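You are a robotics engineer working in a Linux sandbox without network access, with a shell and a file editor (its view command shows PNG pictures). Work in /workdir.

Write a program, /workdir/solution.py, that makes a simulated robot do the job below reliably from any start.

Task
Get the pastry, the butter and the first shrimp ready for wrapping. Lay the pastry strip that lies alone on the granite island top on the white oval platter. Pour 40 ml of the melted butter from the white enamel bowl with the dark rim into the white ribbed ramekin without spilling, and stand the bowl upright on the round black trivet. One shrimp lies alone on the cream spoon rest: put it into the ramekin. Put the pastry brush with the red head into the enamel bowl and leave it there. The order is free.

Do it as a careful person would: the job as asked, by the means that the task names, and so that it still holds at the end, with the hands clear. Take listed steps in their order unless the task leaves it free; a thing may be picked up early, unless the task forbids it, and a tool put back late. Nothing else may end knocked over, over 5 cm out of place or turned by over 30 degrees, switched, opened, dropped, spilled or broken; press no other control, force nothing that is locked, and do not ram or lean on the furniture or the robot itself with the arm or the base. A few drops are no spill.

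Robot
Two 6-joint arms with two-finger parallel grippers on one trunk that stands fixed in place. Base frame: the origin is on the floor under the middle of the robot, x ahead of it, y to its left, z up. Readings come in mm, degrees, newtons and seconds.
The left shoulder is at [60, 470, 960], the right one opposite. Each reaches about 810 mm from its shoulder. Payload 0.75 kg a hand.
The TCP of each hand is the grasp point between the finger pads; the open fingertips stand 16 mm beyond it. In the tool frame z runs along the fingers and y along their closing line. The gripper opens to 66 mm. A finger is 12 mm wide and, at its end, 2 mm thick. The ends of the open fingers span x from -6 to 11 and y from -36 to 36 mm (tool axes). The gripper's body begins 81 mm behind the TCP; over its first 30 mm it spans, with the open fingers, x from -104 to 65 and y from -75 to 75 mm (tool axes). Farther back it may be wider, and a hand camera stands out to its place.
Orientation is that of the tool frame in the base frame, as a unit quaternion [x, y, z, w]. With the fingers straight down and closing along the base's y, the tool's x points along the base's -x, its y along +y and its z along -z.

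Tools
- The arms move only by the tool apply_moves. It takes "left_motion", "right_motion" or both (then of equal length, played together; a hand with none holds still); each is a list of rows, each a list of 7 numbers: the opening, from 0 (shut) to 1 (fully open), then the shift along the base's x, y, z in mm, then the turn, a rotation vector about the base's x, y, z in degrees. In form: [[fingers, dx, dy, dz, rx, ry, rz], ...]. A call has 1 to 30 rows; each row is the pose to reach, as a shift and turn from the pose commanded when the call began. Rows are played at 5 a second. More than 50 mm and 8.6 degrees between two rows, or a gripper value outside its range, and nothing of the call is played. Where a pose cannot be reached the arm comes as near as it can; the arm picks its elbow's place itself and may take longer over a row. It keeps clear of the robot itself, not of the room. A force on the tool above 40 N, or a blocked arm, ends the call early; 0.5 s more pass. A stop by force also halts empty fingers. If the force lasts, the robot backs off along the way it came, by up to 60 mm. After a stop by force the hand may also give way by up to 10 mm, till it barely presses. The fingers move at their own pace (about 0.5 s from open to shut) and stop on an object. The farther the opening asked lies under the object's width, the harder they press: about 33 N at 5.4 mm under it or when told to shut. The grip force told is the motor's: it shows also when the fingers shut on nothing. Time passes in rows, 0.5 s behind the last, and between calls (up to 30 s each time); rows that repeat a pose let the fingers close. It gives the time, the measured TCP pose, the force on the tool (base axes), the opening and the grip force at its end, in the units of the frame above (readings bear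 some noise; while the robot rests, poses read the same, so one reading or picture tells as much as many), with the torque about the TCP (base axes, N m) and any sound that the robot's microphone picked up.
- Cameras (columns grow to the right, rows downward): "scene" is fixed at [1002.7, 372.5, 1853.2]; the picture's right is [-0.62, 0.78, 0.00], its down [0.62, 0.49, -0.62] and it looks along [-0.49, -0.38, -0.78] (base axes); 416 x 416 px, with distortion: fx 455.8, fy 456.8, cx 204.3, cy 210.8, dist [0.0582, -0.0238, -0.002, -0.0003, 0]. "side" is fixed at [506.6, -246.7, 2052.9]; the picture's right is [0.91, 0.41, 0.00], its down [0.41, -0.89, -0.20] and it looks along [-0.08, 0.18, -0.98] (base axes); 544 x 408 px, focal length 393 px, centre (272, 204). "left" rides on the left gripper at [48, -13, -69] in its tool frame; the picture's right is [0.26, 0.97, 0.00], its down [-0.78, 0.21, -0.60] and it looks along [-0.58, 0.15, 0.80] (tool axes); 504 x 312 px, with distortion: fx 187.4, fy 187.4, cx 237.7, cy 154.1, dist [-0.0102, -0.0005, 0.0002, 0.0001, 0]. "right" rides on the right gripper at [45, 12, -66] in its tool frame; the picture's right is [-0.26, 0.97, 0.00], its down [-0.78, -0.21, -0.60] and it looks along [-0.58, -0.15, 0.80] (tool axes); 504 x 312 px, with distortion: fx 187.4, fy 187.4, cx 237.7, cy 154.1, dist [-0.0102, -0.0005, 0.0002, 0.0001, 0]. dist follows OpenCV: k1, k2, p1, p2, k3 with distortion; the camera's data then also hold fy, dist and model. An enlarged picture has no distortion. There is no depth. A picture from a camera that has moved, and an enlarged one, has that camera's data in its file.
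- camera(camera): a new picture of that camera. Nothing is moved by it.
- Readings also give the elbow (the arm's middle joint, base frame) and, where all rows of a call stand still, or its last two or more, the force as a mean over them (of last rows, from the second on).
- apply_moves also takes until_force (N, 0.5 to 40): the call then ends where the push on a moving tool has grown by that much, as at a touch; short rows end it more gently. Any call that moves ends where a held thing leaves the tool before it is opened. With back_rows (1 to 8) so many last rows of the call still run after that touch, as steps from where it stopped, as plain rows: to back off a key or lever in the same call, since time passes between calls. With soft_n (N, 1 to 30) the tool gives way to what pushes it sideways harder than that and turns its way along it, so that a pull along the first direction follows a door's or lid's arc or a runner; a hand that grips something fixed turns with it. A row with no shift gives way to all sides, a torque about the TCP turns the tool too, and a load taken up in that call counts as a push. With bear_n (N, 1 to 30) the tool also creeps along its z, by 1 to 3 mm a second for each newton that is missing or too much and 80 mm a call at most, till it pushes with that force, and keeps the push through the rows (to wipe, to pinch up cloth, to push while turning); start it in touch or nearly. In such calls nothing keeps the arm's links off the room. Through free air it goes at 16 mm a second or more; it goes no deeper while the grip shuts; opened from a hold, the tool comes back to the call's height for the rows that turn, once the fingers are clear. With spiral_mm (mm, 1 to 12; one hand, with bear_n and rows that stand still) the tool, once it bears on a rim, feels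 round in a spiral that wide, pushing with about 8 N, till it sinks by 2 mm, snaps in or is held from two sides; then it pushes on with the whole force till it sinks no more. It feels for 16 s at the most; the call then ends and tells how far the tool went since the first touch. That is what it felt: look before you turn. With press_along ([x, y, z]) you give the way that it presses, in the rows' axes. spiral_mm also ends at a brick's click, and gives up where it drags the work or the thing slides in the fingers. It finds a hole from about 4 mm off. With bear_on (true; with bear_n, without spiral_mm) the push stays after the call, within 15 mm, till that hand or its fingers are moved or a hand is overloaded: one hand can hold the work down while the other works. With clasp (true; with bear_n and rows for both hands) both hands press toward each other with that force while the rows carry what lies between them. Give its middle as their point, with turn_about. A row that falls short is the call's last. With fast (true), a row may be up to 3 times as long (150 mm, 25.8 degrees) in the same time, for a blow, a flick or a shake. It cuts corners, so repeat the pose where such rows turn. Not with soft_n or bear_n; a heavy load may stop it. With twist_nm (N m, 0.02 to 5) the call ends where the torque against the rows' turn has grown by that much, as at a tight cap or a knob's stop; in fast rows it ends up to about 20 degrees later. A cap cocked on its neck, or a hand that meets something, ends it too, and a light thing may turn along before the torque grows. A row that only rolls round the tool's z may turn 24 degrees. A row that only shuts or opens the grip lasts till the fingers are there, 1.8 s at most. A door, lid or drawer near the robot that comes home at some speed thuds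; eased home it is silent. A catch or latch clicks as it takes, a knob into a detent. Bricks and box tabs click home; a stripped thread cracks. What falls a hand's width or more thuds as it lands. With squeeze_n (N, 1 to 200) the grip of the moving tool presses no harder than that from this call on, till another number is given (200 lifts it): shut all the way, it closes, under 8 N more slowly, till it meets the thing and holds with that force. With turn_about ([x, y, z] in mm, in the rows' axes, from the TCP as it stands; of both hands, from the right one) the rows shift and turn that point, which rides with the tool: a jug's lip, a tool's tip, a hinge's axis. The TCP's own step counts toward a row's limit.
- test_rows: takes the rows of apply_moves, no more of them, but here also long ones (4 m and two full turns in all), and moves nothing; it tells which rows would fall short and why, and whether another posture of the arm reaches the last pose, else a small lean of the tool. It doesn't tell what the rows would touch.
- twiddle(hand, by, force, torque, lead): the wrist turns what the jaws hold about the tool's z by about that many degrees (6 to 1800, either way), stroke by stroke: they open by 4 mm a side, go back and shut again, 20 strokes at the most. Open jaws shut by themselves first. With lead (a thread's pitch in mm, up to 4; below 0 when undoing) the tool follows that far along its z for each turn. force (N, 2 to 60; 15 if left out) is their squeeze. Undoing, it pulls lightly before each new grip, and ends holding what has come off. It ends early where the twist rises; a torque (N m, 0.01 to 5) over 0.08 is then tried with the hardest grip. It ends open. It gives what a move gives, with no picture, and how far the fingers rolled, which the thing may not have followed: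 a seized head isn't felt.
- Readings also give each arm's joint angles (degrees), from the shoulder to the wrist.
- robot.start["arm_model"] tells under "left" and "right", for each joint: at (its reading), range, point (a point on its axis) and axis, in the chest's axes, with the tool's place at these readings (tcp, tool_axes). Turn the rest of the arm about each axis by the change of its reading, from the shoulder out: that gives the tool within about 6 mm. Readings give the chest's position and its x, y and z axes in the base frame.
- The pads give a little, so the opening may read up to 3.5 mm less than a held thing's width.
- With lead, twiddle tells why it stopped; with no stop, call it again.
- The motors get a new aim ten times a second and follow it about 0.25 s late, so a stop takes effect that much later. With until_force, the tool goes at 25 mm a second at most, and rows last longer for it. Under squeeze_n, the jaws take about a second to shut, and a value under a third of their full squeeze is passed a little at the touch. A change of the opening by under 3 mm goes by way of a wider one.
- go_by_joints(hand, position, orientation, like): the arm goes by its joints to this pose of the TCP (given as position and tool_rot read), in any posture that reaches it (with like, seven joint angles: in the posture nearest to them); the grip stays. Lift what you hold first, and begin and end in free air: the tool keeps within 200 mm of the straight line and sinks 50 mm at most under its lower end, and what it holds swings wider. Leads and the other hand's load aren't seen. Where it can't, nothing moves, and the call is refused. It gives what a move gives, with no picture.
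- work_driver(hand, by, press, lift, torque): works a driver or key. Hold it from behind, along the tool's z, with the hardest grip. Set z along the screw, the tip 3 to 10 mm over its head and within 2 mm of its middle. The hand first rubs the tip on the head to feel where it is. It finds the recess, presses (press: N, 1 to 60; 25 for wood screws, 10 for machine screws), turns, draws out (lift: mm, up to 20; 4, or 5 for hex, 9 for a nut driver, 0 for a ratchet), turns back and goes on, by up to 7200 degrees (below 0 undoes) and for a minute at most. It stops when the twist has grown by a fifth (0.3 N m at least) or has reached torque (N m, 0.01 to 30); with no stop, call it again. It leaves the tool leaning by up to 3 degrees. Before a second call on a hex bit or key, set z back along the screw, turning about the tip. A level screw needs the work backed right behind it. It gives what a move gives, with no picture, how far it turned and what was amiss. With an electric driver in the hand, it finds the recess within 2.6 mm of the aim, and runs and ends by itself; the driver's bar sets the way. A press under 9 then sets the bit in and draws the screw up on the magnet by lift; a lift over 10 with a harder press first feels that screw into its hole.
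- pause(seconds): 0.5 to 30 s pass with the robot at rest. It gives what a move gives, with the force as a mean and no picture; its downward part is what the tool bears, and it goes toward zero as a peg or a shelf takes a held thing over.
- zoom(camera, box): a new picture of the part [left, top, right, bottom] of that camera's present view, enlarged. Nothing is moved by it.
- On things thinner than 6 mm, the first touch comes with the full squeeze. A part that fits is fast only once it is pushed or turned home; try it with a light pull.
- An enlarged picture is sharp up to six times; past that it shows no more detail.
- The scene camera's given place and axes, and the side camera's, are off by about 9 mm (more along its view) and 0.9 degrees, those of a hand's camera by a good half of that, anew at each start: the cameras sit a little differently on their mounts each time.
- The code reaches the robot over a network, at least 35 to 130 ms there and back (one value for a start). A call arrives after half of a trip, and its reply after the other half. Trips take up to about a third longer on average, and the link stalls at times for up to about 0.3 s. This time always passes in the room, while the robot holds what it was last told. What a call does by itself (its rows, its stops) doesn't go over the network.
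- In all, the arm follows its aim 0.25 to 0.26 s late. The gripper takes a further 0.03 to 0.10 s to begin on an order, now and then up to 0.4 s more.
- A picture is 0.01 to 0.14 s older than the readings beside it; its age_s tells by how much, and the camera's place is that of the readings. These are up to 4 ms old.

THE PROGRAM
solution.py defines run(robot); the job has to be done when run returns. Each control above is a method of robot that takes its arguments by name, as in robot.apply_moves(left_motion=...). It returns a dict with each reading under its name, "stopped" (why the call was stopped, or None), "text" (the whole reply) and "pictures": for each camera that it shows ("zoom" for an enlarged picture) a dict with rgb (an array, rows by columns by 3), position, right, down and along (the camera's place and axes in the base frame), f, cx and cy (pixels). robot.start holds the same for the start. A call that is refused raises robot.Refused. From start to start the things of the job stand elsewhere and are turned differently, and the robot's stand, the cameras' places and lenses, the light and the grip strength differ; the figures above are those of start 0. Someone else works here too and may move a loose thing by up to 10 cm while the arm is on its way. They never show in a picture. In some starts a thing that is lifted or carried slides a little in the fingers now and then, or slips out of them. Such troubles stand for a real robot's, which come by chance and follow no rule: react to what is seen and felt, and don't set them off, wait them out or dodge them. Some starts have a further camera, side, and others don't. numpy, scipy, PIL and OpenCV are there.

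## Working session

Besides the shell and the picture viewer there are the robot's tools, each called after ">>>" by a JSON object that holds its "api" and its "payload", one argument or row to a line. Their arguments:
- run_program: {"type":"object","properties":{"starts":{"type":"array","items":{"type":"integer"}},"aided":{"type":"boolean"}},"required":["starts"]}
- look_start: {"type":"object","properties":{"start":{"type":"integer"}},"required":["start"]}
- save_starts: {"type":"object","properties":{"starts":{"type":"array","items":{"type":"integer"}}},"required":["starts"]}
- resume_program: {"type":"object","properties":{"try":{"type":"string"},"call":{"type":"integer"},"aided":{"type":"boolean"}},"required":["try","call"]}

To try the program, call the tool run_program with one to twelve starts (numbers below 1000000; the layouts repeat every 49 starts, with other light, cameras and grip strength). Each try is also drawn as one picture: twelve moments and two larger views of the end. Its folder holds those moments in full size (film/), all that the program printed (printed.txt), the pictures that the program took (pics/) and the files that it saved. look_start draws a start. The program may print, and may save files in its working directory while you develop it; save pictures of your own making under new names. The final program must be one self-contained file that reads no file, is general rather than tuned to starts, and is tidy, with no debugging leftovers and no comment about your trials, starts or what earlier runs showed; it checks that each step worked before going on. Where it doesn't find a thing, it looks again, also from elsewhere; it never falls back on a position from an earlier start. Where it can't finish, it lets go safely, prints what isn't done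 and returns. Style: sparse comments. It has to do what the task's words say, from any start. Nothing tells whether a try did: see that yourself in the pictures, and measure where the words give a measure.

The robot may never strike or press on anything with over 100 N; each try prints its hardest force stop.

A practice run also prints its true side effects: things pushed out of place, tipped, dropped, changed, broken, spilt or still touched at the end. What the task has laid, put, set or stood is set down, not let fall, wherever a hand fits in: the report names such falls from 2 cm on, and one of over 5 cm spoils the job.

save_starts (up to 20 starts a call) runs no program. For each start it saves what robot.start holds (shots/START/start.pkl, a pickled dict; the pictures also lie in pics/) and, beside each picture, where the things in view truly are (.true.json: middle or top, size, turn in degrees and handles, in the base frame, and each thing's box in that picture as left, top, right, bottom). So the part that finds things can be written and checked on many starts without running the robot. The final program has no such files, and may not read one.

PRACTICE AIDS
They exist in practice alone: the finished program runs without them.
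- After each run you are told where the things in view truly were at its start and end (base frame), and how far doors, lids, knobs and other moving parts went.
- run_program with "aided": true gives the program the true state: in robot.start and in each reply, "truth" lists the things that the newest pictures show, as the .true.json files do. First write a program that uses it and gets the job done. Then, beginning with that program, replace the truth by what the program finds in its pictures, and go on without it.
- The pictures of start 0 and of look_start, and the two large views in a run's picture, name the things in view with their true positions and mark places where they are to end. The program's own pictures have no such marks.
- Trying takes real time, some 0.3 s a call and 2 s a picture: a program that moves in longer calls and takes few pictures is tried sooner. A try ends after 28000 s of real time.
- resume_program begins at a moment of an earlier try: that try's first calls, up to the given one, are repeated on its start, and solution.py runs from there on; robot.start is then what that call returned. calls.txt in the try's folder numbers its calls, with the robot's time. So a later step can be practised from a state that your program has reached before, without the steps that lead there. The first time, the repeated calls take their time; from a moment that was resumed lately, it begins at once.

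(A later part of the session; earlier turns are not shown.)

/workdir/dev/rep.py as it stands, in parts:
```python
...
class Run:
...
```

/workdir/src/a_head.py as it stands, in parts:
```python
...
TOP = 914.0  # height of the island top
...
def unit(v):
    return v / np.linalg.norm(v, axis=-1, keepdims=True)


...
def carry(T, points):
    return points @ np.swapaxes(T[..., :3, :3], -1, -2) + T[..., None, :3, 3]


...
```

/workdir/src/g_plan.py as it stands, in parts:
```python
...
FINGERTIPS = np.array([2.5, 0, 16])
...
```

```bash
cd /workdir && cat src/h_scene.py src/c_room.py src/b_kin.py
```

```text
# ---------------------------------------------------------------- keeping track of the things

THINGS = ("bowl", "ramekin", "rest", "platter", "trivet", "brush", "shrimp")
TALLER = {"trivet": THINGS[:4], "brush": THINGS[:5], "shrimp": THINGS[:2]}  # what may hide a flat thing
SURE = {"trivet": 0.45, "rest": 0.55, "shrimp": 0.55}  # the least support that is believed, where it is not 0.6
REGION = pose(MIDDLE), (320, 540)


class Scene:
    """Finds the things and checks that they stay where they were found."""

    def __init__(self, rig):
        self.rig, self.places = rig, rig.places
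        self.strip = None  # the points that the pastry covers while it lies on the top
        self.stone = {}  # the granite's tints in each camera
        self.stowed = set()  # the things that lie in a vessel

    def survey(self):
        rig = self.rig
        for arm in rig.arms.values():
            arm.jump(PARK * MIRROR[arm.hand])
        fixed, shots = {name: rig.tiles(name) for name in rig.fixed}, []
        for shift in (0, -8, 4):
            shots += rig.sweep(STATIONS + [shift, 0, 0, 0, 0, 2 * shift])
            if min(rig.calibration.fit(fixed, shots).values()) >= 5:
                break
        else:
            raise Failed("the cameras cannot be calibrated")
        granite = Grid((380, -600), (640, 560), 6).at(TOP)
        for name in rig.first:
            views = fixed.get(name) or [shot for shot in shots if shot.name == name]
            self.stone[name] = np.nanmedian(tint_map(views, granite), (0, 1))
        rig.sweep([PARK])
        for name in rig.fixed:
            board = find_board(rig.snap(name), self.stone[name])
            if board is not None:
                self.places["board"] = board
        self.update(THINGS, shots)

    def overview(self):
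        return [tile for name in self.rig.fixed for tile in self.rig.tiles(name)] + [self.rig.snap(h) for h in HANDS]

    def roam(self):
        spots = Grid((400, -450), (601, 451), 200).at(TOP).reshape(-1, 3)
        return [view for spot in spots for view in self.look_at(spot, 260, 300)]

    def look_at(self, point, radius, distance=220):
        """Pictures of a point from every camera, after the best placed free hand has gone near it."""
        plans = []
        for arm in self.rig.arms.values():
            if not arm.load:
                others = None if arm.other.load else arm.other.poses(PARK * MIRROR[arm.other.hand])[None]
                plans.append(plan_viewpoint(arm, point, self.places, distance * np.array([1, 1.3, 1.7]), 72, None, others))
        self.point_camera(best(plans))
        return self.rig.views(point, radius)

    def point_camera(self, plan):
        if plan.pose is not None:
            arm = self.rig.arms[plan.hand]
            arm.travel(arm.joints(plan.pose))
            arm.opening = 1.0
            arm.move(arm.joints(plan.pose), 25)

    def prepared(self, name, views):
        views = [view.apart_from({**only(self.places, *TALLER.get(name, ())), **self.rig.loads()}) for view in views]
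        if name == "shrimp" and "rest" in self.places:
            return [without_glare(view, self.places["rest"]) for view in views]
        return views

    def grounds(self, name):
        """The planes on which a thing may lie, each with how far it extends."""
        places = self.places
        trivet = [(places["trivet"] @ pose([0, 0, TRIVET_HEIGHT]), (80, 80))] if "trivet" in places else []
        if name != "shrimp":
            return [REGION] + (trivet if name in ("bowl", "brush") else [])
        if "rest" not in places:
            return []
        near = pose([*self.rig.lost.get(name, places["rest"])[:2, 3], TOP])
        level = [(near, (130, 130)), *trivet]
        level += [(places["platter"] @ pose([0, 0, PLATTER_FLOOR]), (110, 75))] if "platter" in places else []
        planes = [(places["rest"] @ DISH_SEAT @ pose([0, 0, -3.5]), (20, 20))]
        planes += [(T @ pose(7 * UP), reach) for T, reach in level]
        return [(T @ pose(np.zeros(3), spin(0, flip)), reach) for T, reach in planes for flip in (0, 180)]

    def search(self, name, views):
        """Poses at which the thing may be, with their support, the likeliest first."""
        views, found = self.prepared(name, views), []
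        for plane, reach in self.grounds(name):
            found += OUTLINES[name].find(views, plane, reach)
            if max(support for _, support, _ in found) > 0.72:
                break
        return sorted(((T, support) for T, support, _ in found if support > 0.3), key=lambda found: -found[1])

    def stays(self, name, views):
        """False if the pictures show that the thing is not where it was."""
        views, place, outline = self.prepared(name, views), self.places[name], OUTLINES[name]
        support, seen = outline.support(views, place)
        if name in self.stowed or seen < 0.35 or support > 0.42 * seen:
            return True
        T = outline.refine(views, place)
        return outline.support(views, T)[0] > 0.33 * seen and outline.shift(place, T) < 5

    def update(self, expected, more_views=()):
        """Looks over the top and searches for whatever is not where it was."""
        views = self.overview() + list(more_views)
        names = [name for name in THINGS[:-1] if not self.holder(name)]
        self.places.pop("shrimp", None)
        for name in names:
            if not (name in self.places and self.stays(name, views)):
                self.places.pop(name, None)
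                for T, support in self.search(name, views)[:1]:
                    if support > 0.8 * SURE.get(name, 0.6):
                        self.places[name] = T
        for name in names:
            if name in expected and name not in self.places:
                with contextlib.suppress(Failed):
                    self.inspect(name)

    def holder(self, name):
        return next((arm for arm in self.rig.arms.values() if arm.load == name), None)

    def guesses(self, name):
        if name in self.places:
            yield self.places[name]
        for look in (self.overview, self.roam):
            yield from (T for T, _ in self.search(name, look())[:3])

    def inspect(self, name):
        """Finds a thing's exact pose from close by."""
        outline = OUTLINES[name]
        self.stowed.discard(name)
        for guess in self.guesses(name):
            views = self.prepared(name, self.look_at(guess[:3, 3] + 15 * UP, outline.radius + 35))
            T, support, seen = outline.find(views, guess, (16, 16))[0]
            if seen > 0.5 and support > SURE.get(name, 0.6) * seen:
                self.places[name] = T
                return T
        self.places.pop(name, None)
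        raise Failed(f"the {name} cannot be found")

    def look_into(self, name):
        """A vessel's pose and pictures of it from above."""
        vessel = self.inspect(name)
        return vessel, self.rig.views(vessel[:3, 3] + 30 * UP, OUTLINES[name].radius + 25)

    def pastry(self, views, points):
        others = only(self.places, "bowl", "ramekin", "rest", "brush", "board")
        return pastry_in([view.apart_from(others) for view in views], points, self.stone)

    def strip_in(self, views, plane, reach):
        """The points of the largest patch of pastry, if it is large enough to be the strip."""
        points = Grid(plane[:2, 3] - reach, plane[:2, 3] + reach, 2.0).at(TOP)
        points[..., 2] = ground(points, self.places) + 4
        patch = largest_patch(self.pastry(views, points)[0], 6)
        return points[patch] if 4 * patch.sum() > 2000 else None

    def inspect_strip(self):
        for look in (list, self.overview, self.roam):
            rough = self.strip if look is list else self.strip_in(look(), *REGION)
            if rough is not None:
                self.strip = self.strip_in(self.look_at(rough.mean(0), 170, 260), pose(rough.mean(0)), 170)
                if self.strip is not None:
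                    return self.strip
        raise Failed("the pastry cannot be found")

    def strip_stays(self, views):
        pastry, shown = self.pastry(views, Grid(self.strip.min(0), self.strip.max(0) + 1, 2.0).at(self.strip[:, 2].mean()))
        cells = tuple(np.round((self.strip - self.strip.min(0))[:, :2] / 2).astype(int).T)
        return shown[cells].mean() < 0.3 or pastry[cells].sum() > 0.6 * shown[cells].sum()

    def confirm(self, point):
        """Raises Failed if something near a point has been moved."""
        views = self.rig.views(point, 190)
        for name in THINGS:
            if name in self.places and np.linalg.norm(self.places[name][:2, 3] - point[:2]) < 110 + OUTLINES[name].radius:
                if not self.stays(name, views):
                    raise Failed(f"the {name} has moved")
        if self.strip is not None and np.linalg.norm(self.strip - point, axis=1).min() < 40:
            if not self.strip_stays(views):
                raise Failed("the pastry has moved")


# ---------------------------------------------------------------- shapes and clearances

class Turned:
    """A solid of revolution, given by its (radius, height) outline; squash narrows it along y."""

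    def __init__(self, outline, squash=1.0):
        self.outline, self.squash = np.array(outline, float), squash
        image = np.ones((720, 560), np.uint8)
        cv2.fillPoly(image, [np.round(2 * self.outline + [0, 200]).astype(np.int32)], 0)
        outside, inside = (cv2.distanceTransform(i, cv2.DIST_L2, 5) for i in (image, 1 - image))
        self.table = (outside - inside) / 2

    def distance(self, p):
        r = np.hypot(p[..., 0], p[..., 1] / self.squash)
        rows, columns = np.clip(2 * p[..., 2] + 200.5, 0, 719), np.minimum(2 * r + 0.5, 559)
        return self.table[rows.astype(int), columns.astype(int)] * self.squash ** 0.3

    def skin(self):
        return np.concatenate([ring(r, z, 24) for r, z in self.outline if r]) * [1, self.squash, 1]


class Block:
    def __init__(self, low, high):
        self.low, self.high = np.array(low, np.float32), np.array(high, np.float32)

    def distance(self, p):
        out = np.maximum(self.low - p, p - self.high)
        return np.linalg.norm(np.maximum(out, 0), axis=-1) + np.minimum(out.max(-1), 0)

    def skin(self):
        return np.array(list(itertools.product(*zip(self.low, self.high))), float)


class Solid:
    """A thing's parts; seat is their frame within the thing's frame."""

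    def __init__(self, *parts, seat=np.eye(4)):
        self.parts, self.seat = parts, seat
        self.skins = [carry(seat, part.skin()) for part in parts]
        self.skin = np.concatenate(self.skins)

    def distance(self, points, T):
        T = (T @ self.seat).astype(np.float32)
        local = (points.astype(np.float32) - T[:3, 3]) @ T[:3, :3]
        return np.min([part.distance(local) for part in self.parts], 0)


def ring(radius, z, count=72):
    return radius * heading(np.arange(count) * 360 / count) + [0, 0, z]


BOWL_RIM, BOWL_HEIGHT, BOWL_FLARE = 79.0, 76.0, 13.0
RAMEKIN_RADIUS, RAMEKIN_HEIGHT, RAMEKIN_BORE, RAMEKIN_FLOOR = 45.0, 46.5, 39.0, 8.5
PLATTER_LENGTH, PLATTER_OVAL, PLATTER_HEIGHT, PLATTER_FLOOR = 150.0, 0.69, 28.0, 6.0
TRIVET_RADIUS, TRIVET_HEIGHT = 90.0, 18.0
DISH_RADIUS, DISH_DEPTH, DISH_SEAT = 47.0, 12.5, pose([0, 0, 24], spin(1, -16.6))
BRUSH_LENGTH, BRUSH_HEIGHT = 103.0, 11.0
BOARD_HEIGHT = 38.0

SHAPES = {
    "bowl": Solid(Turned([(0, 0), (40, 0), (51, 11), (60, 24), (68.5, 41), (73, 61), (81, 73), (81, 78), (76, 78),
                          (70, 61), (65, 41), (57, 25), (48, 13), (38, 4), (0, 4)])),
    "ramekin": Solid(Turned([(0, 0), (45, 0), (45, 46.5), (40, 46.5), (39, 8.5), (0, 8.5)])),
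    "platter": Solid(Turned([(0, 0), (105, 0), (150, 24), (150, 28), (146, 28), (103, 6), (0, 6)], PLATTER_OVAL)),
    "trivet": Solid(Turned([(0, 0), (90, 0), (90, 18), (0, 18)])),
    "rest": Solid(Turned([(0, -16), (29, -16), (47.5, -2), (47.5, 0.5), (44.5, 0.5), (28, -12.5), (0, -12.5)]),
                  Block((45, -14, -6), (115, 14, 2)), seat=DISH_SEAT),
    "shrimp": Solid(Block((-29, -22, -7), (8, -3, 7)), Block((2, -8, -7), (21, 33, 7))),
    "brush": Solid(Block((-103, -10, 0), (45, 10, 11)), Block((45, -18, 0), (103, 18, 11))),
    "board": Solid(Block((0, 0, 0), (400, 620, BOARD_HEIGHT))),
}


def finger_points(width):
    """Points along the edges of each of the two fingers, in the tool frame."""
    z = np.r_[16:-44:-3.5, -48:-72:-6]
    low, high, thick = (np.interp(-z, [-16, 20, 55], v) for v in ([-4, -14, -27], [9, 18, 29], [2, 16, 31]))
    middle = (low + high) / 2
    edges = [(low, 0), (middle, 0), (high, 0), (low, thick), (middle, thick), (high, thick)]
    return [np.concatenate([np.c_[x, side * (width / 2 + t + 0 * z), z] for x, t in edges]) for side in (-1, 1)]


def body_balls(hand):
    """Balls (x, y, z, radius) that fill the gripper's body and its two camera mounts."""
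    y = np.linspace(-69, 69, 13)
    rail = [np.c_[np.interp(abs(y), [15, 69], x), y, 0 * y + z, 0 * y + 8]
            for z, ends in ((-77, ([-16, -14], [0, 0], [15, 12])), (-89, ([-31, -16], [28, 14])),
                            (-98, ([-32, -14], [20, 12]))) for x in ends]
    side = 12.5 if hand == "right" else -12.5
    others = [(52, side, -81, 15), (38, side, -87, 8), (-97, -9, -114, 22), (-97, 9, -114, 22), (-76, -9, -122, 20),
              (-76, 9, -122, 20), (-50, 0, -124, 18)] + [(-3, 0, z, 34) for z in range(-120, -201, -20)]
    return np.concatenate(rail + [others])


BODY = {hand: body_balls(hand) for hand in HANDS}


def link_points(start, end, count):
    return start[..., None, :] + np.linspace(0, 1, count)[:, None] * (end - start)[..., None, :]


def arm_balls(hand, T):
    """Centres and radii of balls that fill the forearm and the gripper's body."""
    elbow, wrist, _ = skeleton(hand, inverse(hand, T))
    return (np.concatenate([carry(T, BODY[hand][:, :3]), link_points(wrist, elbow, 12)], -2),
            np.r_[BODY[hand][:, 3], [32] * 12])


def clearance(points, places, radii=0.0):
    """The least distance of each set of points or balls from the placed things."""
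    least = np.full(points.shape[:-2], 60.0)
    for name, T in places.items():
        least = np.minimum(least, (SHAPES[name].distance(points, T) - radii).min(-1))
    return least


def without(places, *names):
    return {name: place for name, place in places.items() if name not in names}


def only(places, *names):
    return {name: place for name, place in places.items() if name in names}


def ground(points, places):
    """The height of the surface on which a thing would lie at each of the points."""
    height, flat = np.full(points.shape[:-1], TOP), points[..., None, :] * [1, 1, 0]
    for z in TOP + np.arange(0.5, BOARD_HEIGHT):
        height[clearance(flat + z * UP, only(places, "platter", "trivet", "board")) < 0] = z + 0.5
    return height


# ---------------------------------------------------------------- kinematics

SHOULDER = {"left": np.array([60.0, 470, 960]), "right": np.array([60.0, -470, 960])}
MIRROR = {"left": np.array([-1, 1, 1, -1, 1, -1]), "right": np.ones(6)}
UPPER, FORE, WRIST, CRANK = 305.85, 300.0, 200.0, 11.23
JOINT_LOW = np.array([-170, -100, 19, -165, 12, -168])
JOINT_HIGH = np.array([170, 68.5, 170, 165, 123, 168])


def skeleton(hand, q):
    """Elbow, wrist and tool pose at the joint angles q."""
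    q = np.asarray(q, float)
    base = spin(2, q[..., 0])
    fore = base @ spin(1, q[..., 1] + q[..., 2])
    R = fore @ spin(2, q[..., 3]) @ spin(1, q[..., 4]) @ spin(2, q[..., 5])
    elbow = SHOULDER[hand] + UPPER * (base @ spin(1, q[..., 1] + CRANK))[..., 2]
    wrist = elbow + FORE * fore[..., 2]
    return elbow, wrist, pose(wrist + WRIST * R[..., 2], R)


def forward(hand, q):
    return skeleton(hand, q)[2]


def inverse(hand, T):
    """Elbow-up joint angles; a pose out of reach gives a straight elbow."""
    w = T[..., :3, 3] - WRIST * T[..., :3, 2] - SHOULDER[hand]
    span = np.linalg.norm(w, axis=-1)
    bend = np.arccos(np.clip((span ** 2 - UPPER ** 2 - FORE ** 2) / (2 * UPPER * FORE), -1, 1))
    tilt = np.arccos(w[..., 2] / span) - np.arctan2(FORE * np.sin(bend), UPPER + FORE * np.cos(bend))
    q = [bearing(w), np.degrees(tilt) - CRANK, np.degrees(bend) + CRANK]
    M = np.swapaxes(spin(2, q[0]) @ spin(1, q[1] + q[2]), -1, -2) @ T[..., :3, :3]
    q += [np.degrees(np.arctan2(M[..., 1, 2], M[..., 0, 2])),
          np.degrees(np.arccos(np.clip(M[..., 2, 2], -1, 1))),
          np.degrees(np.arctan2(M[..., 2, 1], -M[..., 2, 0]))]
    return np.stack(q, -1)


def joint_room(q):
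    return np.minimum(q - JOINT_LOW, JOINT_HIGH - q).min(-1)


def raised(hand, q, height):
    """The joint angles after the shoulder alone has lifted the hand by about that much."""
    reach = np.linalg.norm((forward(hand, q)[..., :3, 3] - SHOULDER[hand])[..., :2], axis=-1)
    return q - np.degrees(height / reach)[..., None] * [0, 1, 0, 0, 0, 0]


def above(hand, T, height):
    return forward(hand, raised(hand, inverse(hand, T), height))
```

```bash
cd /workdir && cat dev/x5.py dev/log.py mk.sh dev/ed.py dev/a26.py dev/a15.py; cat dev/rep.py
```

```text
# ======== experiment: strip pinch widths
import random
_ends = strip_ends
AVOID = []
def strip_ends(points, inset):
    ends = list(_ends(points, inset))
    return [max(ends, key=lambda T: np.linalg.norm(T[:3, 3] - AVOID[-1]))] if AVOID else ends
_sf = Arm.set_fingers
SHUT = [0]
def _sf2(s, width, squeeze=200):
    if width == 0:
        _sf(s, SHUT[0], 200); LOG['grip'] = (s.width, s.rig.reply[s.hand + '_grasp_force'], round(s.tool[2, 3] - TOP, 1))
    else: _sf(s, width, squeeze)
Arm.set_fingers = _sf2
def _z(s):
    s.rig.snap('scene'); t = LOG['truth'].get('kataifi pastry strip', {}); return t.get('centre'), t.get('size')
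def _run5(s):
    s.scene.survey()
    order = [3, 5, 7, 9]; random.Random(int(s.rig.first['scene'].eye[0] * 10)).shuffle(order)
    for k in range(3):
        SHUT[0] = order[k]
        try:
            s.pastry_laid(); arm = s.take_strip(); a = _z(s)
            if a[0][2] < 965: print('w', SHUT[0], LOG['grip'], 'NOT HELD', a); arm.load = None; arm.set_fingers(40); continue
            s.lay_pastry(); AVOID.append(s.taken_at['strip'][:3, 3] * 0 + arm.tool[:3, 3]); w = arm.width; arm.lift(50); b = _z(s)
            print('w', SHUT[0], LOG['grip'], 'z', a[0][2], 'open', w, 'end', b)
        except Failed as e:
            print('w', SHUT[0], 'failed', e); s.let_go(); s.recover()
    s.pastry_laid()
Job.run = _run5


# ======== development logging
import pickle, time, functools, sys, traceback
np.set_printoptions(linewidth=220, suppress=True, precision=1)
LOG = {'calls': [], 'views': [], 'events': [], 'n': 0, 't': 0.0, 'depth': 0, 'truth': {}}
def _strip(r):
    r = dict(r); r['pictures'] = {k: {a: b for a, b in p.items() if a != 'rgb'} for k, p in r.get('pictures', {}).items()}
    return r
DEV = open('dev.txt', 'w')
def say(*a): print(f"[{LOG['n']:3d} {LOG['t']:5.1f}]", '  ' * LOG['depth'], *a, flush=True, file=DEV)
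class Recorder:
    def __init__(s, robot): s._r = robot; s.start = robot.start; s.Refused = robot.Refused; LOG['start'] = _strip(robot.start)
    def __getattr__(s, name):
        def call(**kw):
            LOG['n'] += 1
            try: r = getattr(s._r, name)(**kw)
            except s.Refused as e:
                LOG['calls'].append((name, kw, str(e))); say('REFUSED', name, e); raise
            LOG['calls'].append((name, kw, _strip(r))); LOG['t'] = r.get('t', LOG['t'])
            for t in r.get('truth', []): LOG['truth'][t['name']] = t
            if r.get('stopped'): say('STOPPED', r['stopped'], {h: (r[h + '_ft_force'], r[h + '_joint angles']) for h in HANDS})
            for l in r['text'].split('\n'):
                if any(w in l for w in ('short', 'sound', 'heard', 'thud', 'slip', 'slid', 'itself')): say('TEXT', l)
            return r
        return call
def _fmt(o):
    if isinstance(o, Plan): return f"Plan({o.score:.1f} {o.hand} {_fmt(o.pose)} | {_fmt(o.place)})"
    if isinstance(o, Arm): return o.hand
    if isinstance(o, np.ndarray):
        if o.shape == (4, 4): return f"<{o[:3, 3]} x{bearing(o[:3, 0]):.0f} z{np.degrees(np.arccos(np.clip(o[2, 2], -1, 1))):.0f}/{bearing(o[:3, 2]):.0f}>"
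        return str(o) if o.size <= 6 else f"pts{len(o)}@{o.reshape(-1, o.shape[-1]).mean(0)}"
    if isinstance(o, (float, np.floating)): return f"{o:.2f}"
    if isinstance(o, (list, tuple)):
        if o and isinstance(o[0], View): return 'views:' + ','.join(v.name[:2] for v in o)
        return '(' + ', '.join(_fmt(x) for x in o[:4]) + ')'
    if isinstance(o, dict): return '{..}'
    if isinstance(o, (Job, Scene, Rig, Calibration)): return ''
    return str(o)[:60]
def trace_fn(owner, name, enter=False, extra=None):
    f = owner[name] if isinstance(owner, dict) else getattr(owner, name)
    @functools.wraps(f)
    def g(*a, **k):
        head = f"{name}({' '.join(filter(None, (_fmt(x) for x in a)))})"
        if enter: say('>', head); LOG['depth'] += 1
        t0 = time.process_time()
        try: r = f(*a, **k)
        except Failed as e:
            if not hasattr(e, 'said'): say('FAILED in', name, e); LOG.setdefault('fails', []).append(f"{LOG['n']} {name}: {str(e)[:50]}")
            e.said = 1; raise
        finally: LOG['depth'] -= enter
        if not enter or r is not None or extra: say(head if not enter else '< ' + name, '->', _fmt(r), extra(r, *a) if extra else '', f'{time.process_time() - t0:.0f}s' if time.process_time() - t0 > 3 else '')
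        return r
    if isinstance(owner, dict): owner[name] = g
    else: setattr(owner, name, g)
_support = Outline.support
def _sup(s, views, T):
    r = _support(s, views, T); LOG['sup'] = (T, r); return r
Outline.support = _sup
_find = Outline.find
def _fnd(s, views, g, reach):
    r = _find(s, views, g, reach); LOG['found'] = r; return r
Outline.find = _fnd
_snap = Rig.snap
def _sn(s, name, box=None):
    v = _snap(s, name, box); v.n = LOG['n']
    LOG['views'].append(dict(n=v.n, name=name, tools={h: (a.tool, a.width, a.load, a.held) for h, a in s.arms.items()}, places=dict(s.places), T=v.T, q=v.q)); return v
Rig.snap = _sn
NAMES = {'bowl': 'white enamel bowl', 'brush': 'pastry brush', 'shrimp': 'peeled shrimp', 'strip': 'kataifi pastry strip', 'platter': 'serving platter', 'ramekin': 'ramekin', 'trivet': 'trivet'}
def _tr(name):
    t = LOG['truth'].get(NAMES.get(name)); return f"TRUE {t['centre']} {t.get('yaw', '')} {t.get('tilt', '')}" if t else ''
def _state(arm): return f"{_fmt(arm.tool)} w{arm.width} q{np.round(arm.q)} e{arm.aim - arm.q} F{arm.rig.reply[arm.hand + '_ft_force']}"
def instrument(G):
    for n in ('take', 'put', 'lay_pastry', 'pour_butter', 'stand_bowl', 'put_shrimp', 'put_brush', 'move_ramekin', 'recover'): trace_fn(Job, n, True)
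    for n in ('pastry_laid', 'bowl_stands', 'shrimp_in', 'brush_in', 'ramekin_back'): trace_fn(Job, n)
    trace_fn(Job, 'approach', extra=lambda r, s, arm, T: f"err {arm.tool[:3, 3] - above(arm.hand, T, 25)[:3, 3]} {_state(arm)}")
    trace_fn(Job, 'regard', extra=lambda r, s, arm: f"{_fmt(LOG['sup'])} now {_fmt(arm.tool @ arm.held)} held {_fmt(arm.held)} {_tr(arm.load)}")
    trace_fn(Job, 'measure', extra=lambda r, s, v: f"{LOG.update(ml=round(float(s.volume), 1)) or s.volume:.1f} ml tilt {_fmt(v.other.tool @ v.other.held)} {_tr('bowl')}")
    trace_fn(Scene, 'inspect', extra=lambda r, s, n: f"{_fmt(LOG['found'][0][1:])} {_tr(n)}")
    trace_fn(Scene, 'stays', extra=lambda r, s, n, v: f"{_fmt(LOG['sup'][1])} shift {OUTLINES[n].shift(LOG['sup'][0], s.places[n]):.1f}")
    for n in ('search', 'inspect_strip', 'strip_stays', 'point_camera'): trace_fn(Scene, n)
    trace_fn(Calibration, 'fit', extra=lambda r, *a: str(r))
    trace_fn(Arm, 'lower', extra=lambda r, arm, z: _state(arm))
    trace_fn(Arm, 'set_fingers', extra=lambda r, arm, *a: _state(arm))
    for n in ('plan_room_for_shrimp', 'plan_drape_', 'find_board'):
        if n in G: trace_fn(G, n)
instrument(globals())
_run = run
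def run(robot):
    try: _run(Recorder(robot))
    except Exception: traceback.print_exc(file=sys.stdout); raise
    finally:
        say('END'); print('t', LOG['t'], 'calls', LOG['n'], 'fails', LOG.get('fails', []), 'ml', LOG.get('ml')); pickle.dump({k: LOG[k] for k in ('start', 'calls', 'views')}, open('log.pkl', 'wb'))
#!/bin/sh
# mk.sh [extra files]: solution.py = src + extras
cat /workdir/src/[a-z]_*.py "$@" > /workdir/solution.py; python3 -m py_compile /workdir/solution.py
def sub(path, old, new):
    path='/workdir/src/'+path if not path.startswith('/') else path
    s=open(path).read()
    assert s.count(old)==1,(path,old,s.count(old))
    open(path,'w').write(s.replace(old,new))
exec(open('/workdir/dev/rep.py').read())
import re
ims=[];lab=[]
for name in sys.argv[1:]:
    r=Run(name); txt=open(r.dir+'/dev.txt').read(); ws=re.findall(r'set_fingers\(\w+ (\d) 200',txt)
    for k,m in enumerate(list(re.finditer(r'\[ *(\d+) [^\]]*\] +inspect\(platter',txt))[1:]):
        n=int(m.group(1)); P=r.places(n).get('platter')
        V=r.views(n); G=Grid(P[:2,3]-[125,175],P[:2,3]+[125,175],1); v=max(V,key=lambda v:v.sample(G.at(TOP+10))[1].mean()+0.2*unit(v.eye-P[:3,3])[2])
        ims.append(G.mosaic([v],TOP+10)[0][:,:,::-1].copy()); lab.append(f'{name[9:]} #{k} w{ws[k] if k<len(ws) else ""}')
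tile(ims,'/tmp/a.png',6,270,lab)
exec(open('/workdir/dev/rep.py').read())
r=Run(sys.argv[1]); ims=[];lab=[]
for n in sorted(r.meta):
    if int(sys.argv[2])<=n<=int(sys.argv[3]): v=r.view(n); ims.append(over(v,[])); lab.append(f'{n} {v.name}')
tile(ims[:int(sys.argv[4]) if len(sys.argv)>4 else 15],'/tmp/a.png',5,330,lab)
exec(open('/workdir/dev/lib.py').read())
from PIL import Image
class Run:
    def __init__(s,name):
        s.dir=f'/workdir/runs/{name}'; s.log=pickle.load(open(s.dir+'/log.pkl','rb')); s.calls=s.log['calls']; s.off=s.log.get('offset',0)
        files=sorted((f for f in glob.glob(s.dir+'/pics/*.png') if not os.path.basename(f).startswith('000_')),key=lambda f:(int(os.path.basename(f).split('_')[0]),f))
        s.meta={v['n']:v for v in s.log['views']}
        ns=[n+1+s.off for n,c in enumerate(s.calls) if c[0] in('camera','zoom') and not isinstance(c[2],str)]
        if len(files)!=len(ns): print('pics',len(files),'calls',len(ns))
        s.file=dict(zip(ns,files))
    def call(s,n): return s.calls[n-1-s.off]
    def reply(s,n): return s.call(n)[2]
    def view(s,n):
        m=s.meta[n]; p=dict(list(s.reply(n)['pictures'].values())[0]); p['rgb']=np.array(Image.open(s.file[n]).convert('RGB'))
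        v=View(p,m['name']); v.T,v.q,v.n=m['T'],m['q'],n
        for h,(T,w,load,held) in m['tools'].items(): v.hide(h,T,w)
        return v
    def views(s,n):
        "the run of pictures that ends at call n"
        ns=[]
        while n in s.meta: ns.insert(0,n); n-=1
        return [s.view(k) for k in ns]
    def places(s,n): return s.meta[max(k for k in s.meta if k<=n)]['places']
    def tools(s,n): return s.meta[max(k for k in s.meta if k<=n)]['tools']
    def loads(s,n): return {l:T@held for T,w,l,held in s.tools(n).values() if l in SHAPES}
    def truth(s,n): 
        out={}
        for c in s.calls[:n-s.off]:
            if not isinstance(c[2],str):
                for t in c[2].get('truth',[]): out[t['name']]=t
        return out
def tile(ims,out,n=4,size=330,labels=None):
    mont([cv2.resize(i,None,fx=size/max(i.shape[:2]),fy=size/max(i.shape[:2]),interpolation=cv2.INTER_AREA) for i in ims],out,n,labels)
def shade(v,pts=(),gam=0.8):
    im=over(v,pts,1.0,gam); im[cv2.morphologyEx(v.hidden,cv2.MORPH_GRADIENT,np.ones((3,3),np.uint8))>0]=(255,128,0); return im
def motions(r):
    "per moving call: n, hand, aims (rows), q before, reply"
    cmd={h:told(r.log['start'],h) for h in HANDS}; prev=r.log['start']; out=[]
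    for n,(c,kw,rp) in enumerate(r.calls,1+r.off):
        if isinstance(rp,str) or 'left_position' not in rp: continue
        if c=='go_by_joints': cmd[kw['hand']]=pose(kw['position'],Rotation.from_quat(kw['orientation']).as_matrix())
        if c=='apply_moves':
            for h in HANDS:
                if h+'_motion' in kw:
                    m=np.array(kw[h+'_motion']); Ts=pose(cmd[h][:3,3]+m[:,1:4],turn(m[:,4:])@cmd[h][:3,:3])
                    out.append(dict(n=n,hand=h,aims=inverse(h,Ts),aim0=inverse(h,cmd[h]),q0=qof(prev,h),q=qof(rp,h),rp=rp,prev=prev,fingers=m[:,0]))
                    cmd[h]=told(rp,h) if rp['stopped'] else Ts[-1]
        prev=rp
    return out
```

```bash
cd /workdir/dev && cat > a27.py <<'EOF'
exec(open('/workdir/dev/rep.py').read())
import re
for name in sys.argv[1:]:
    r=Run(name); last=None
    for n,(c,kw,rp) in enumerate(r.calls,1):
        if isinstance(rp,str) or c!='camera' or n not in r.meta: continue
        t=[t for t in rp.get('truth',[]) if 'kataifi pastry strip'==t['name']]
        held=[(h,T,hd) for h,(T,w,l,hd) in r.meta[n]['tools'].items() if l=='strip']
        if t and held:
            h,T,hd=held[0]; S=T@hd; tip=carry(T,FINGERTIPS[None])[0]; d=np.array(t[0]['centre'])-tip
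            print(name,n,h,'inset',round(106+ (np.linalg.inv(S)@np.r_[tip,1])[0]),'tipz',round(tip[2]-TOP),'centre along',round(d@unit(S[:3,0]*[1,1,0])),'down',round(-d[2]),'pitch',round(np.degrees(np.arcsin(S[2,0]))),{k:v for k,v in t[0].items() if k not in('name','box','centre')})
EOF
python3 a27.py $(cd ../runs; ls -d 014_start*) | cut -c1-260
```

```text
014_start1 89 left inset 30 tipz 151 centre along 40 down 68 pitch 14 {'corners': [[500.0, 97.0, 914.0], [365.0, 128.0, 1094.0], [365.0, 128.0, 1094.0], [491.0, 66.0, 914.0]], 'top_z': 1094.0}
014_start1 159 left inset 30 tipz 159 centre along 49 down 62 pitch -6 {'corners': [[506.0, 291.0, 926.0], [498.0, 299.0, 921.0], [478.0, 166.0, 1078.0], [478.0, 166.0, 1078.0]], 'top_z': 1087.0}
014_start1 226 left inset 30 tipz 157 centre along 31 down 59 pitch 0 {'corners': [[527.0, 276.0, 928.0], [520.0, 281.0, 921.0], [485.0, 188.0, 1107.0], [528.0, 207.0, 1036.0]], 'top_z': 1107.0}
014_start13 96 left inset 30 tipz 144 centre along 40 down 139 pitch 11 {'corners': [[546.0, 53.0, 916.0], [320.0, 80.0, 916.0], [320.0, 80.0, 916.0], [538.0, 22.0, 914.0]], 'top_z': 927.0}
014_start13 151 left inset 30 tipz 148 centre along 33 down 63 pitch 12 {'corners': [[458.0, 63.0, 914.0], [318.0, 98.0, 1089.0], [318.0, 98.0, 1089.0], [450.0, 34.0, 922.0]], 'top_z': 1089.0}
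014_start13 223 left inset 30 tipz 159 centre along 42 down 62 pitch -6 {'corners': [[492.0, 232.0, 929.0], [483.0, 237.0, 921.0], [464.0, 121.0, 1079.0], [464.0, 121.0, 1079.0]], 'top_z': 1087.0}
014_start14 101 left inset 30 tipz 154 centre along 43 down 77 pitch 9 {'corners': [[552.0, 1.0, 914.0], [420.0, 18.0, 1098.0], [420.0, 18.0, 1098.0], [545.0, -31.0, 914.0]], 'top_z': 1098.0}
014_start14 173 left inset 50 tipz 157 centre along 30 down 38 pitch 1 {'corners': [[611.0, 205.0, 1044.0], [588.0, 223.0, 964.0], [524.0, 137.0, 1065.0], [535.0, 138.0, 1067.0]], 'top_z': 1083.0}
014_start14 244 left inset 30 tipz 162 centre along 0 down 145 pitch -12 {'corners': [[669.0, 174.0, 950.0], [576.0, 231.0, 924.0], [570.0, 148.0, 929.0], [630.0, 127.0, 926.0]], 'top_z': 954.0}
014_start16 98 left inset 30 tipz 151 centre along 56 down 65 pitch 9 {'corners': [[565.0, -6.0, 914.0], [409.0, 16.0, 1060.0], [409.0, 16.0, 1060.0], [561.0, -36.0, 922.0]], 'top_z': 1074.0}
014_start16 173 left inset 30 tipz 159 centre along 37 down 65 pitch 3 {'corners': [[565.0, 166.0, 991.0], [534.0, 172.0, 937.0], [501.0, 86.0, 1080.0], [501.0, 86.0, 1080.0]], 'top_z': 1082.0}
014_start16 239 left inset 30 tipz 162 centre along 21 down 66 pitch 3 {'corners': [[553.0, 151.0, 930.0], [520.0, 212.0, 1088.0], [507.0, 209.0, 1023.0], [550.0, 144.0, 921.0]], 'top_z': 1110.0}
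014_start19 102 left inset 30 tipz 148 centre along 53 down 49 pitch 14 {'corners': [[496.0, 98.0, 919.0], [357.0, 122.0, 1054.0], [357.0, 122.0, 1054.0], [487.0, 68.0, 922.0]], 'top_z': 1077.0}
014_start19 173 left inset 30 tipz 157 centre along 34 down 144 pitch -13 {'corners': [[526.0, 136.0, 930.0], [499.0, 341.0, 921.0], [499.0, 341.0, 921.0], [499.0, 142.0, 931.0]], 'top_z': 937.0}
014_start19 223 left inset 30 tipz 156 centre along 41 down 61 pitch -11 {'corners': [[497.0, 276.0, 921.0], [497.0, 276.0, 921.0], [505.0, 142.0, 1086.0], [513.0, 139.0, 1081.0]], 'top_z': 1086.0}
014_start2 97 left inset 30 tipz 145 centre along 30 down 140 pitch 11 {'corners': [[522.0, 55.0, 916.0], [297.0, 85.0, 915.0], [297.0, 85.0, 915.0], [515.0, 24.0, 914.0]], 'top_z': 927.0}
014_start2 149 left inset 30 tipz 145 centre along 52 down 54 pitch 12 {'corners': [[435.0, 72.0, 914.0], [293.0, 94.0, 1053.0], [293.0, 94.0, 1053.0], [428.0, 42.0, 922.0]], 'top_z': 1073.0}
014_start2 220 left inset 30 tipz 153 centre along 31 down 67 pitch -14 {'corners': [[499.0, 276.0, 921.0], [499.0, 276.0, 921.0], [488.0, 149.0, 1093.0], [497.0, 153.0, 1076.0]], 'top_z': 1100.0}
014_start21 90 left inset 30 tipz 146 centre along 45 down 73 pitch 13 {'corners': [[560.0, 105.0, 914.0], [420.0, 128.0, 1095.0], [420.0, 128.0, 1095.0], [553.0, 73.0, 914.0]], 'top_z': 1095.0}
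014_start21 158 left inset 30 tipz 148 centre along 36 down 68 pitch 11 {'corners': [[421.0, 112.0, 914.0], [289.0, 132.0, 1098.0], [289.0, 132.0, 1098.0], [414.0, 80.0, 914.0]], 'top_z': 1098.0}
014_start21 228 left inset 30 tipz 152 centre along 45 down 59 pitch -2 {'corners': [[550.0, 308.0, 921.0], [550.0, 308.0, 921.0], [515.0, 163.0, 1067.0], [515.0, 163.0, 1067.0]], 'top_z': 1076.0}
014_start25 103 left inset 30 tipz 156 centre along 40 down 77 pitch 11 {'corners': [[602.0, 50.0, 914.0], [467.0, 73.0, 1095.0], [467.0, 73.0, 1095.0], [593.0, 18.0, 914.0]], 'top_z': 1095.0}
014_start25 180 left inset 30 tipz 158 centre along 8 down 74 pitch 12 {'corners': [[596.0, 267.0, 921.0], [596.0, 267.0, 921.0], [569.0, 193.0, 1004.0], [578.0, 190.0, 1019.0]], 'top_z': 1110.0}
014_start25 253 left inset 30 tipz 155 centre along 14 down 41 pitch 2 {'corners': [[615.0, 227.0, 1019.0], [579.0, 265.0, 946.0], [547.0, 194.0, 1061.0], [558.0, 195.0, 1069.0]], 'top_z': 1081.0}
014_start30 99 left inset 30 tipz 159 centre along 43 down 77 pitch 11 {'corners': [[502.0, 4.0, 914.0], [369.0, 28.0, 1103.0], [369.0, 28.0, 1103.0], [494.0, -28.0, 914.0]], 'top_z': 1103.0}
014_start30 193 left inset 30 tipz 158 centre along 52 down 57 pitch -12 {'corners': [[450.0, 120.0, 921.0], [450.0, 120.0, 921.0], [424.0, -24.0, 1075.0], [424.0, -24.0, 1075.0]], 'top_z': 1085.0}
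014_start30 267 left inset 50 tipz 161 centre along 32 down 39 pitch -8 {'corners': [[491.0, 178.0, 943.0], [462.0, 175.0, 1001.0], [463.0, 51.0, 1083.0], [463.0, 51.0, 1083.0]], 'top_z': 1087.0}
014_start4 88 left inset 30 tipz 152 centre along 55 down 52 pitch 10 {'corners': [[498.0, -6.0, 920.0], [356.0, 24.0, 1061.0], [356.0, 24.0, 1061.0], [481.0, -32.0, 921.0]], 'top_z': 1081.0}
014_start7 96 left inset 30 tipz 151 centre along 5 down 146 pitch 11 {'corners': [[552.0, 56.0, 916.0], [326.0, 84.0, 917.0], [326.0, 84.0, 917.0], [545.0, 25.0, 914.0]], 'top_z': 927.0}
014_start7 147 left inset 30 tipz 149 centre along 47 down 55 pitch 13 {'corners': [[460.0, 71.0, 915.0], [322.0, 91.0, 1057.0], [322.0, 91.0, 1057.0], [454.0, 41.0, 922.0]], 'top_z': 1077.0}
014_start7 220 left inset 30 tipz 161 centre along 43 down 53 pitch -1 {'corners': [[549.0, 108.0, 1072.0], [578.0, 197.0, 1004.0], [548.0, 199.0, 992.0], [549.0, 108.0, 1072.0]], 'top_z': 1084.0}
014_start9 100 left inset 30 tipz 148 centre along 51 down 55 pitch 14 {'corners': [[496.0, 95.0, 914.0], [358.0, 120.0, 1061.0], [358.0, 120.0, 1061.0], [488.0, 65.0, 922.0]], 'top_z': 1077.0}
014_start9 169 left inset 30 tipz 155 centre along 35 down 22 pitch 9 {'corners': [[521.0, 226.0, 1032.0], [494.0, 301.0, 1072.0], [474.0, 283.0, 1053.0], [496.0, 210.0, 989.0]], 'top_z': 1084.0}
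014_start9 245 left inset 30 tipz 156 centre along 21 down 65 pitch 5 {'corners': [[528.0, 281.0, 928.0], [487.0, 304.0, 1107.0], [476.0, 267.0, 1027.0], [506.0, 243.0, 940.0]], 'top_z': 1107.0}
```

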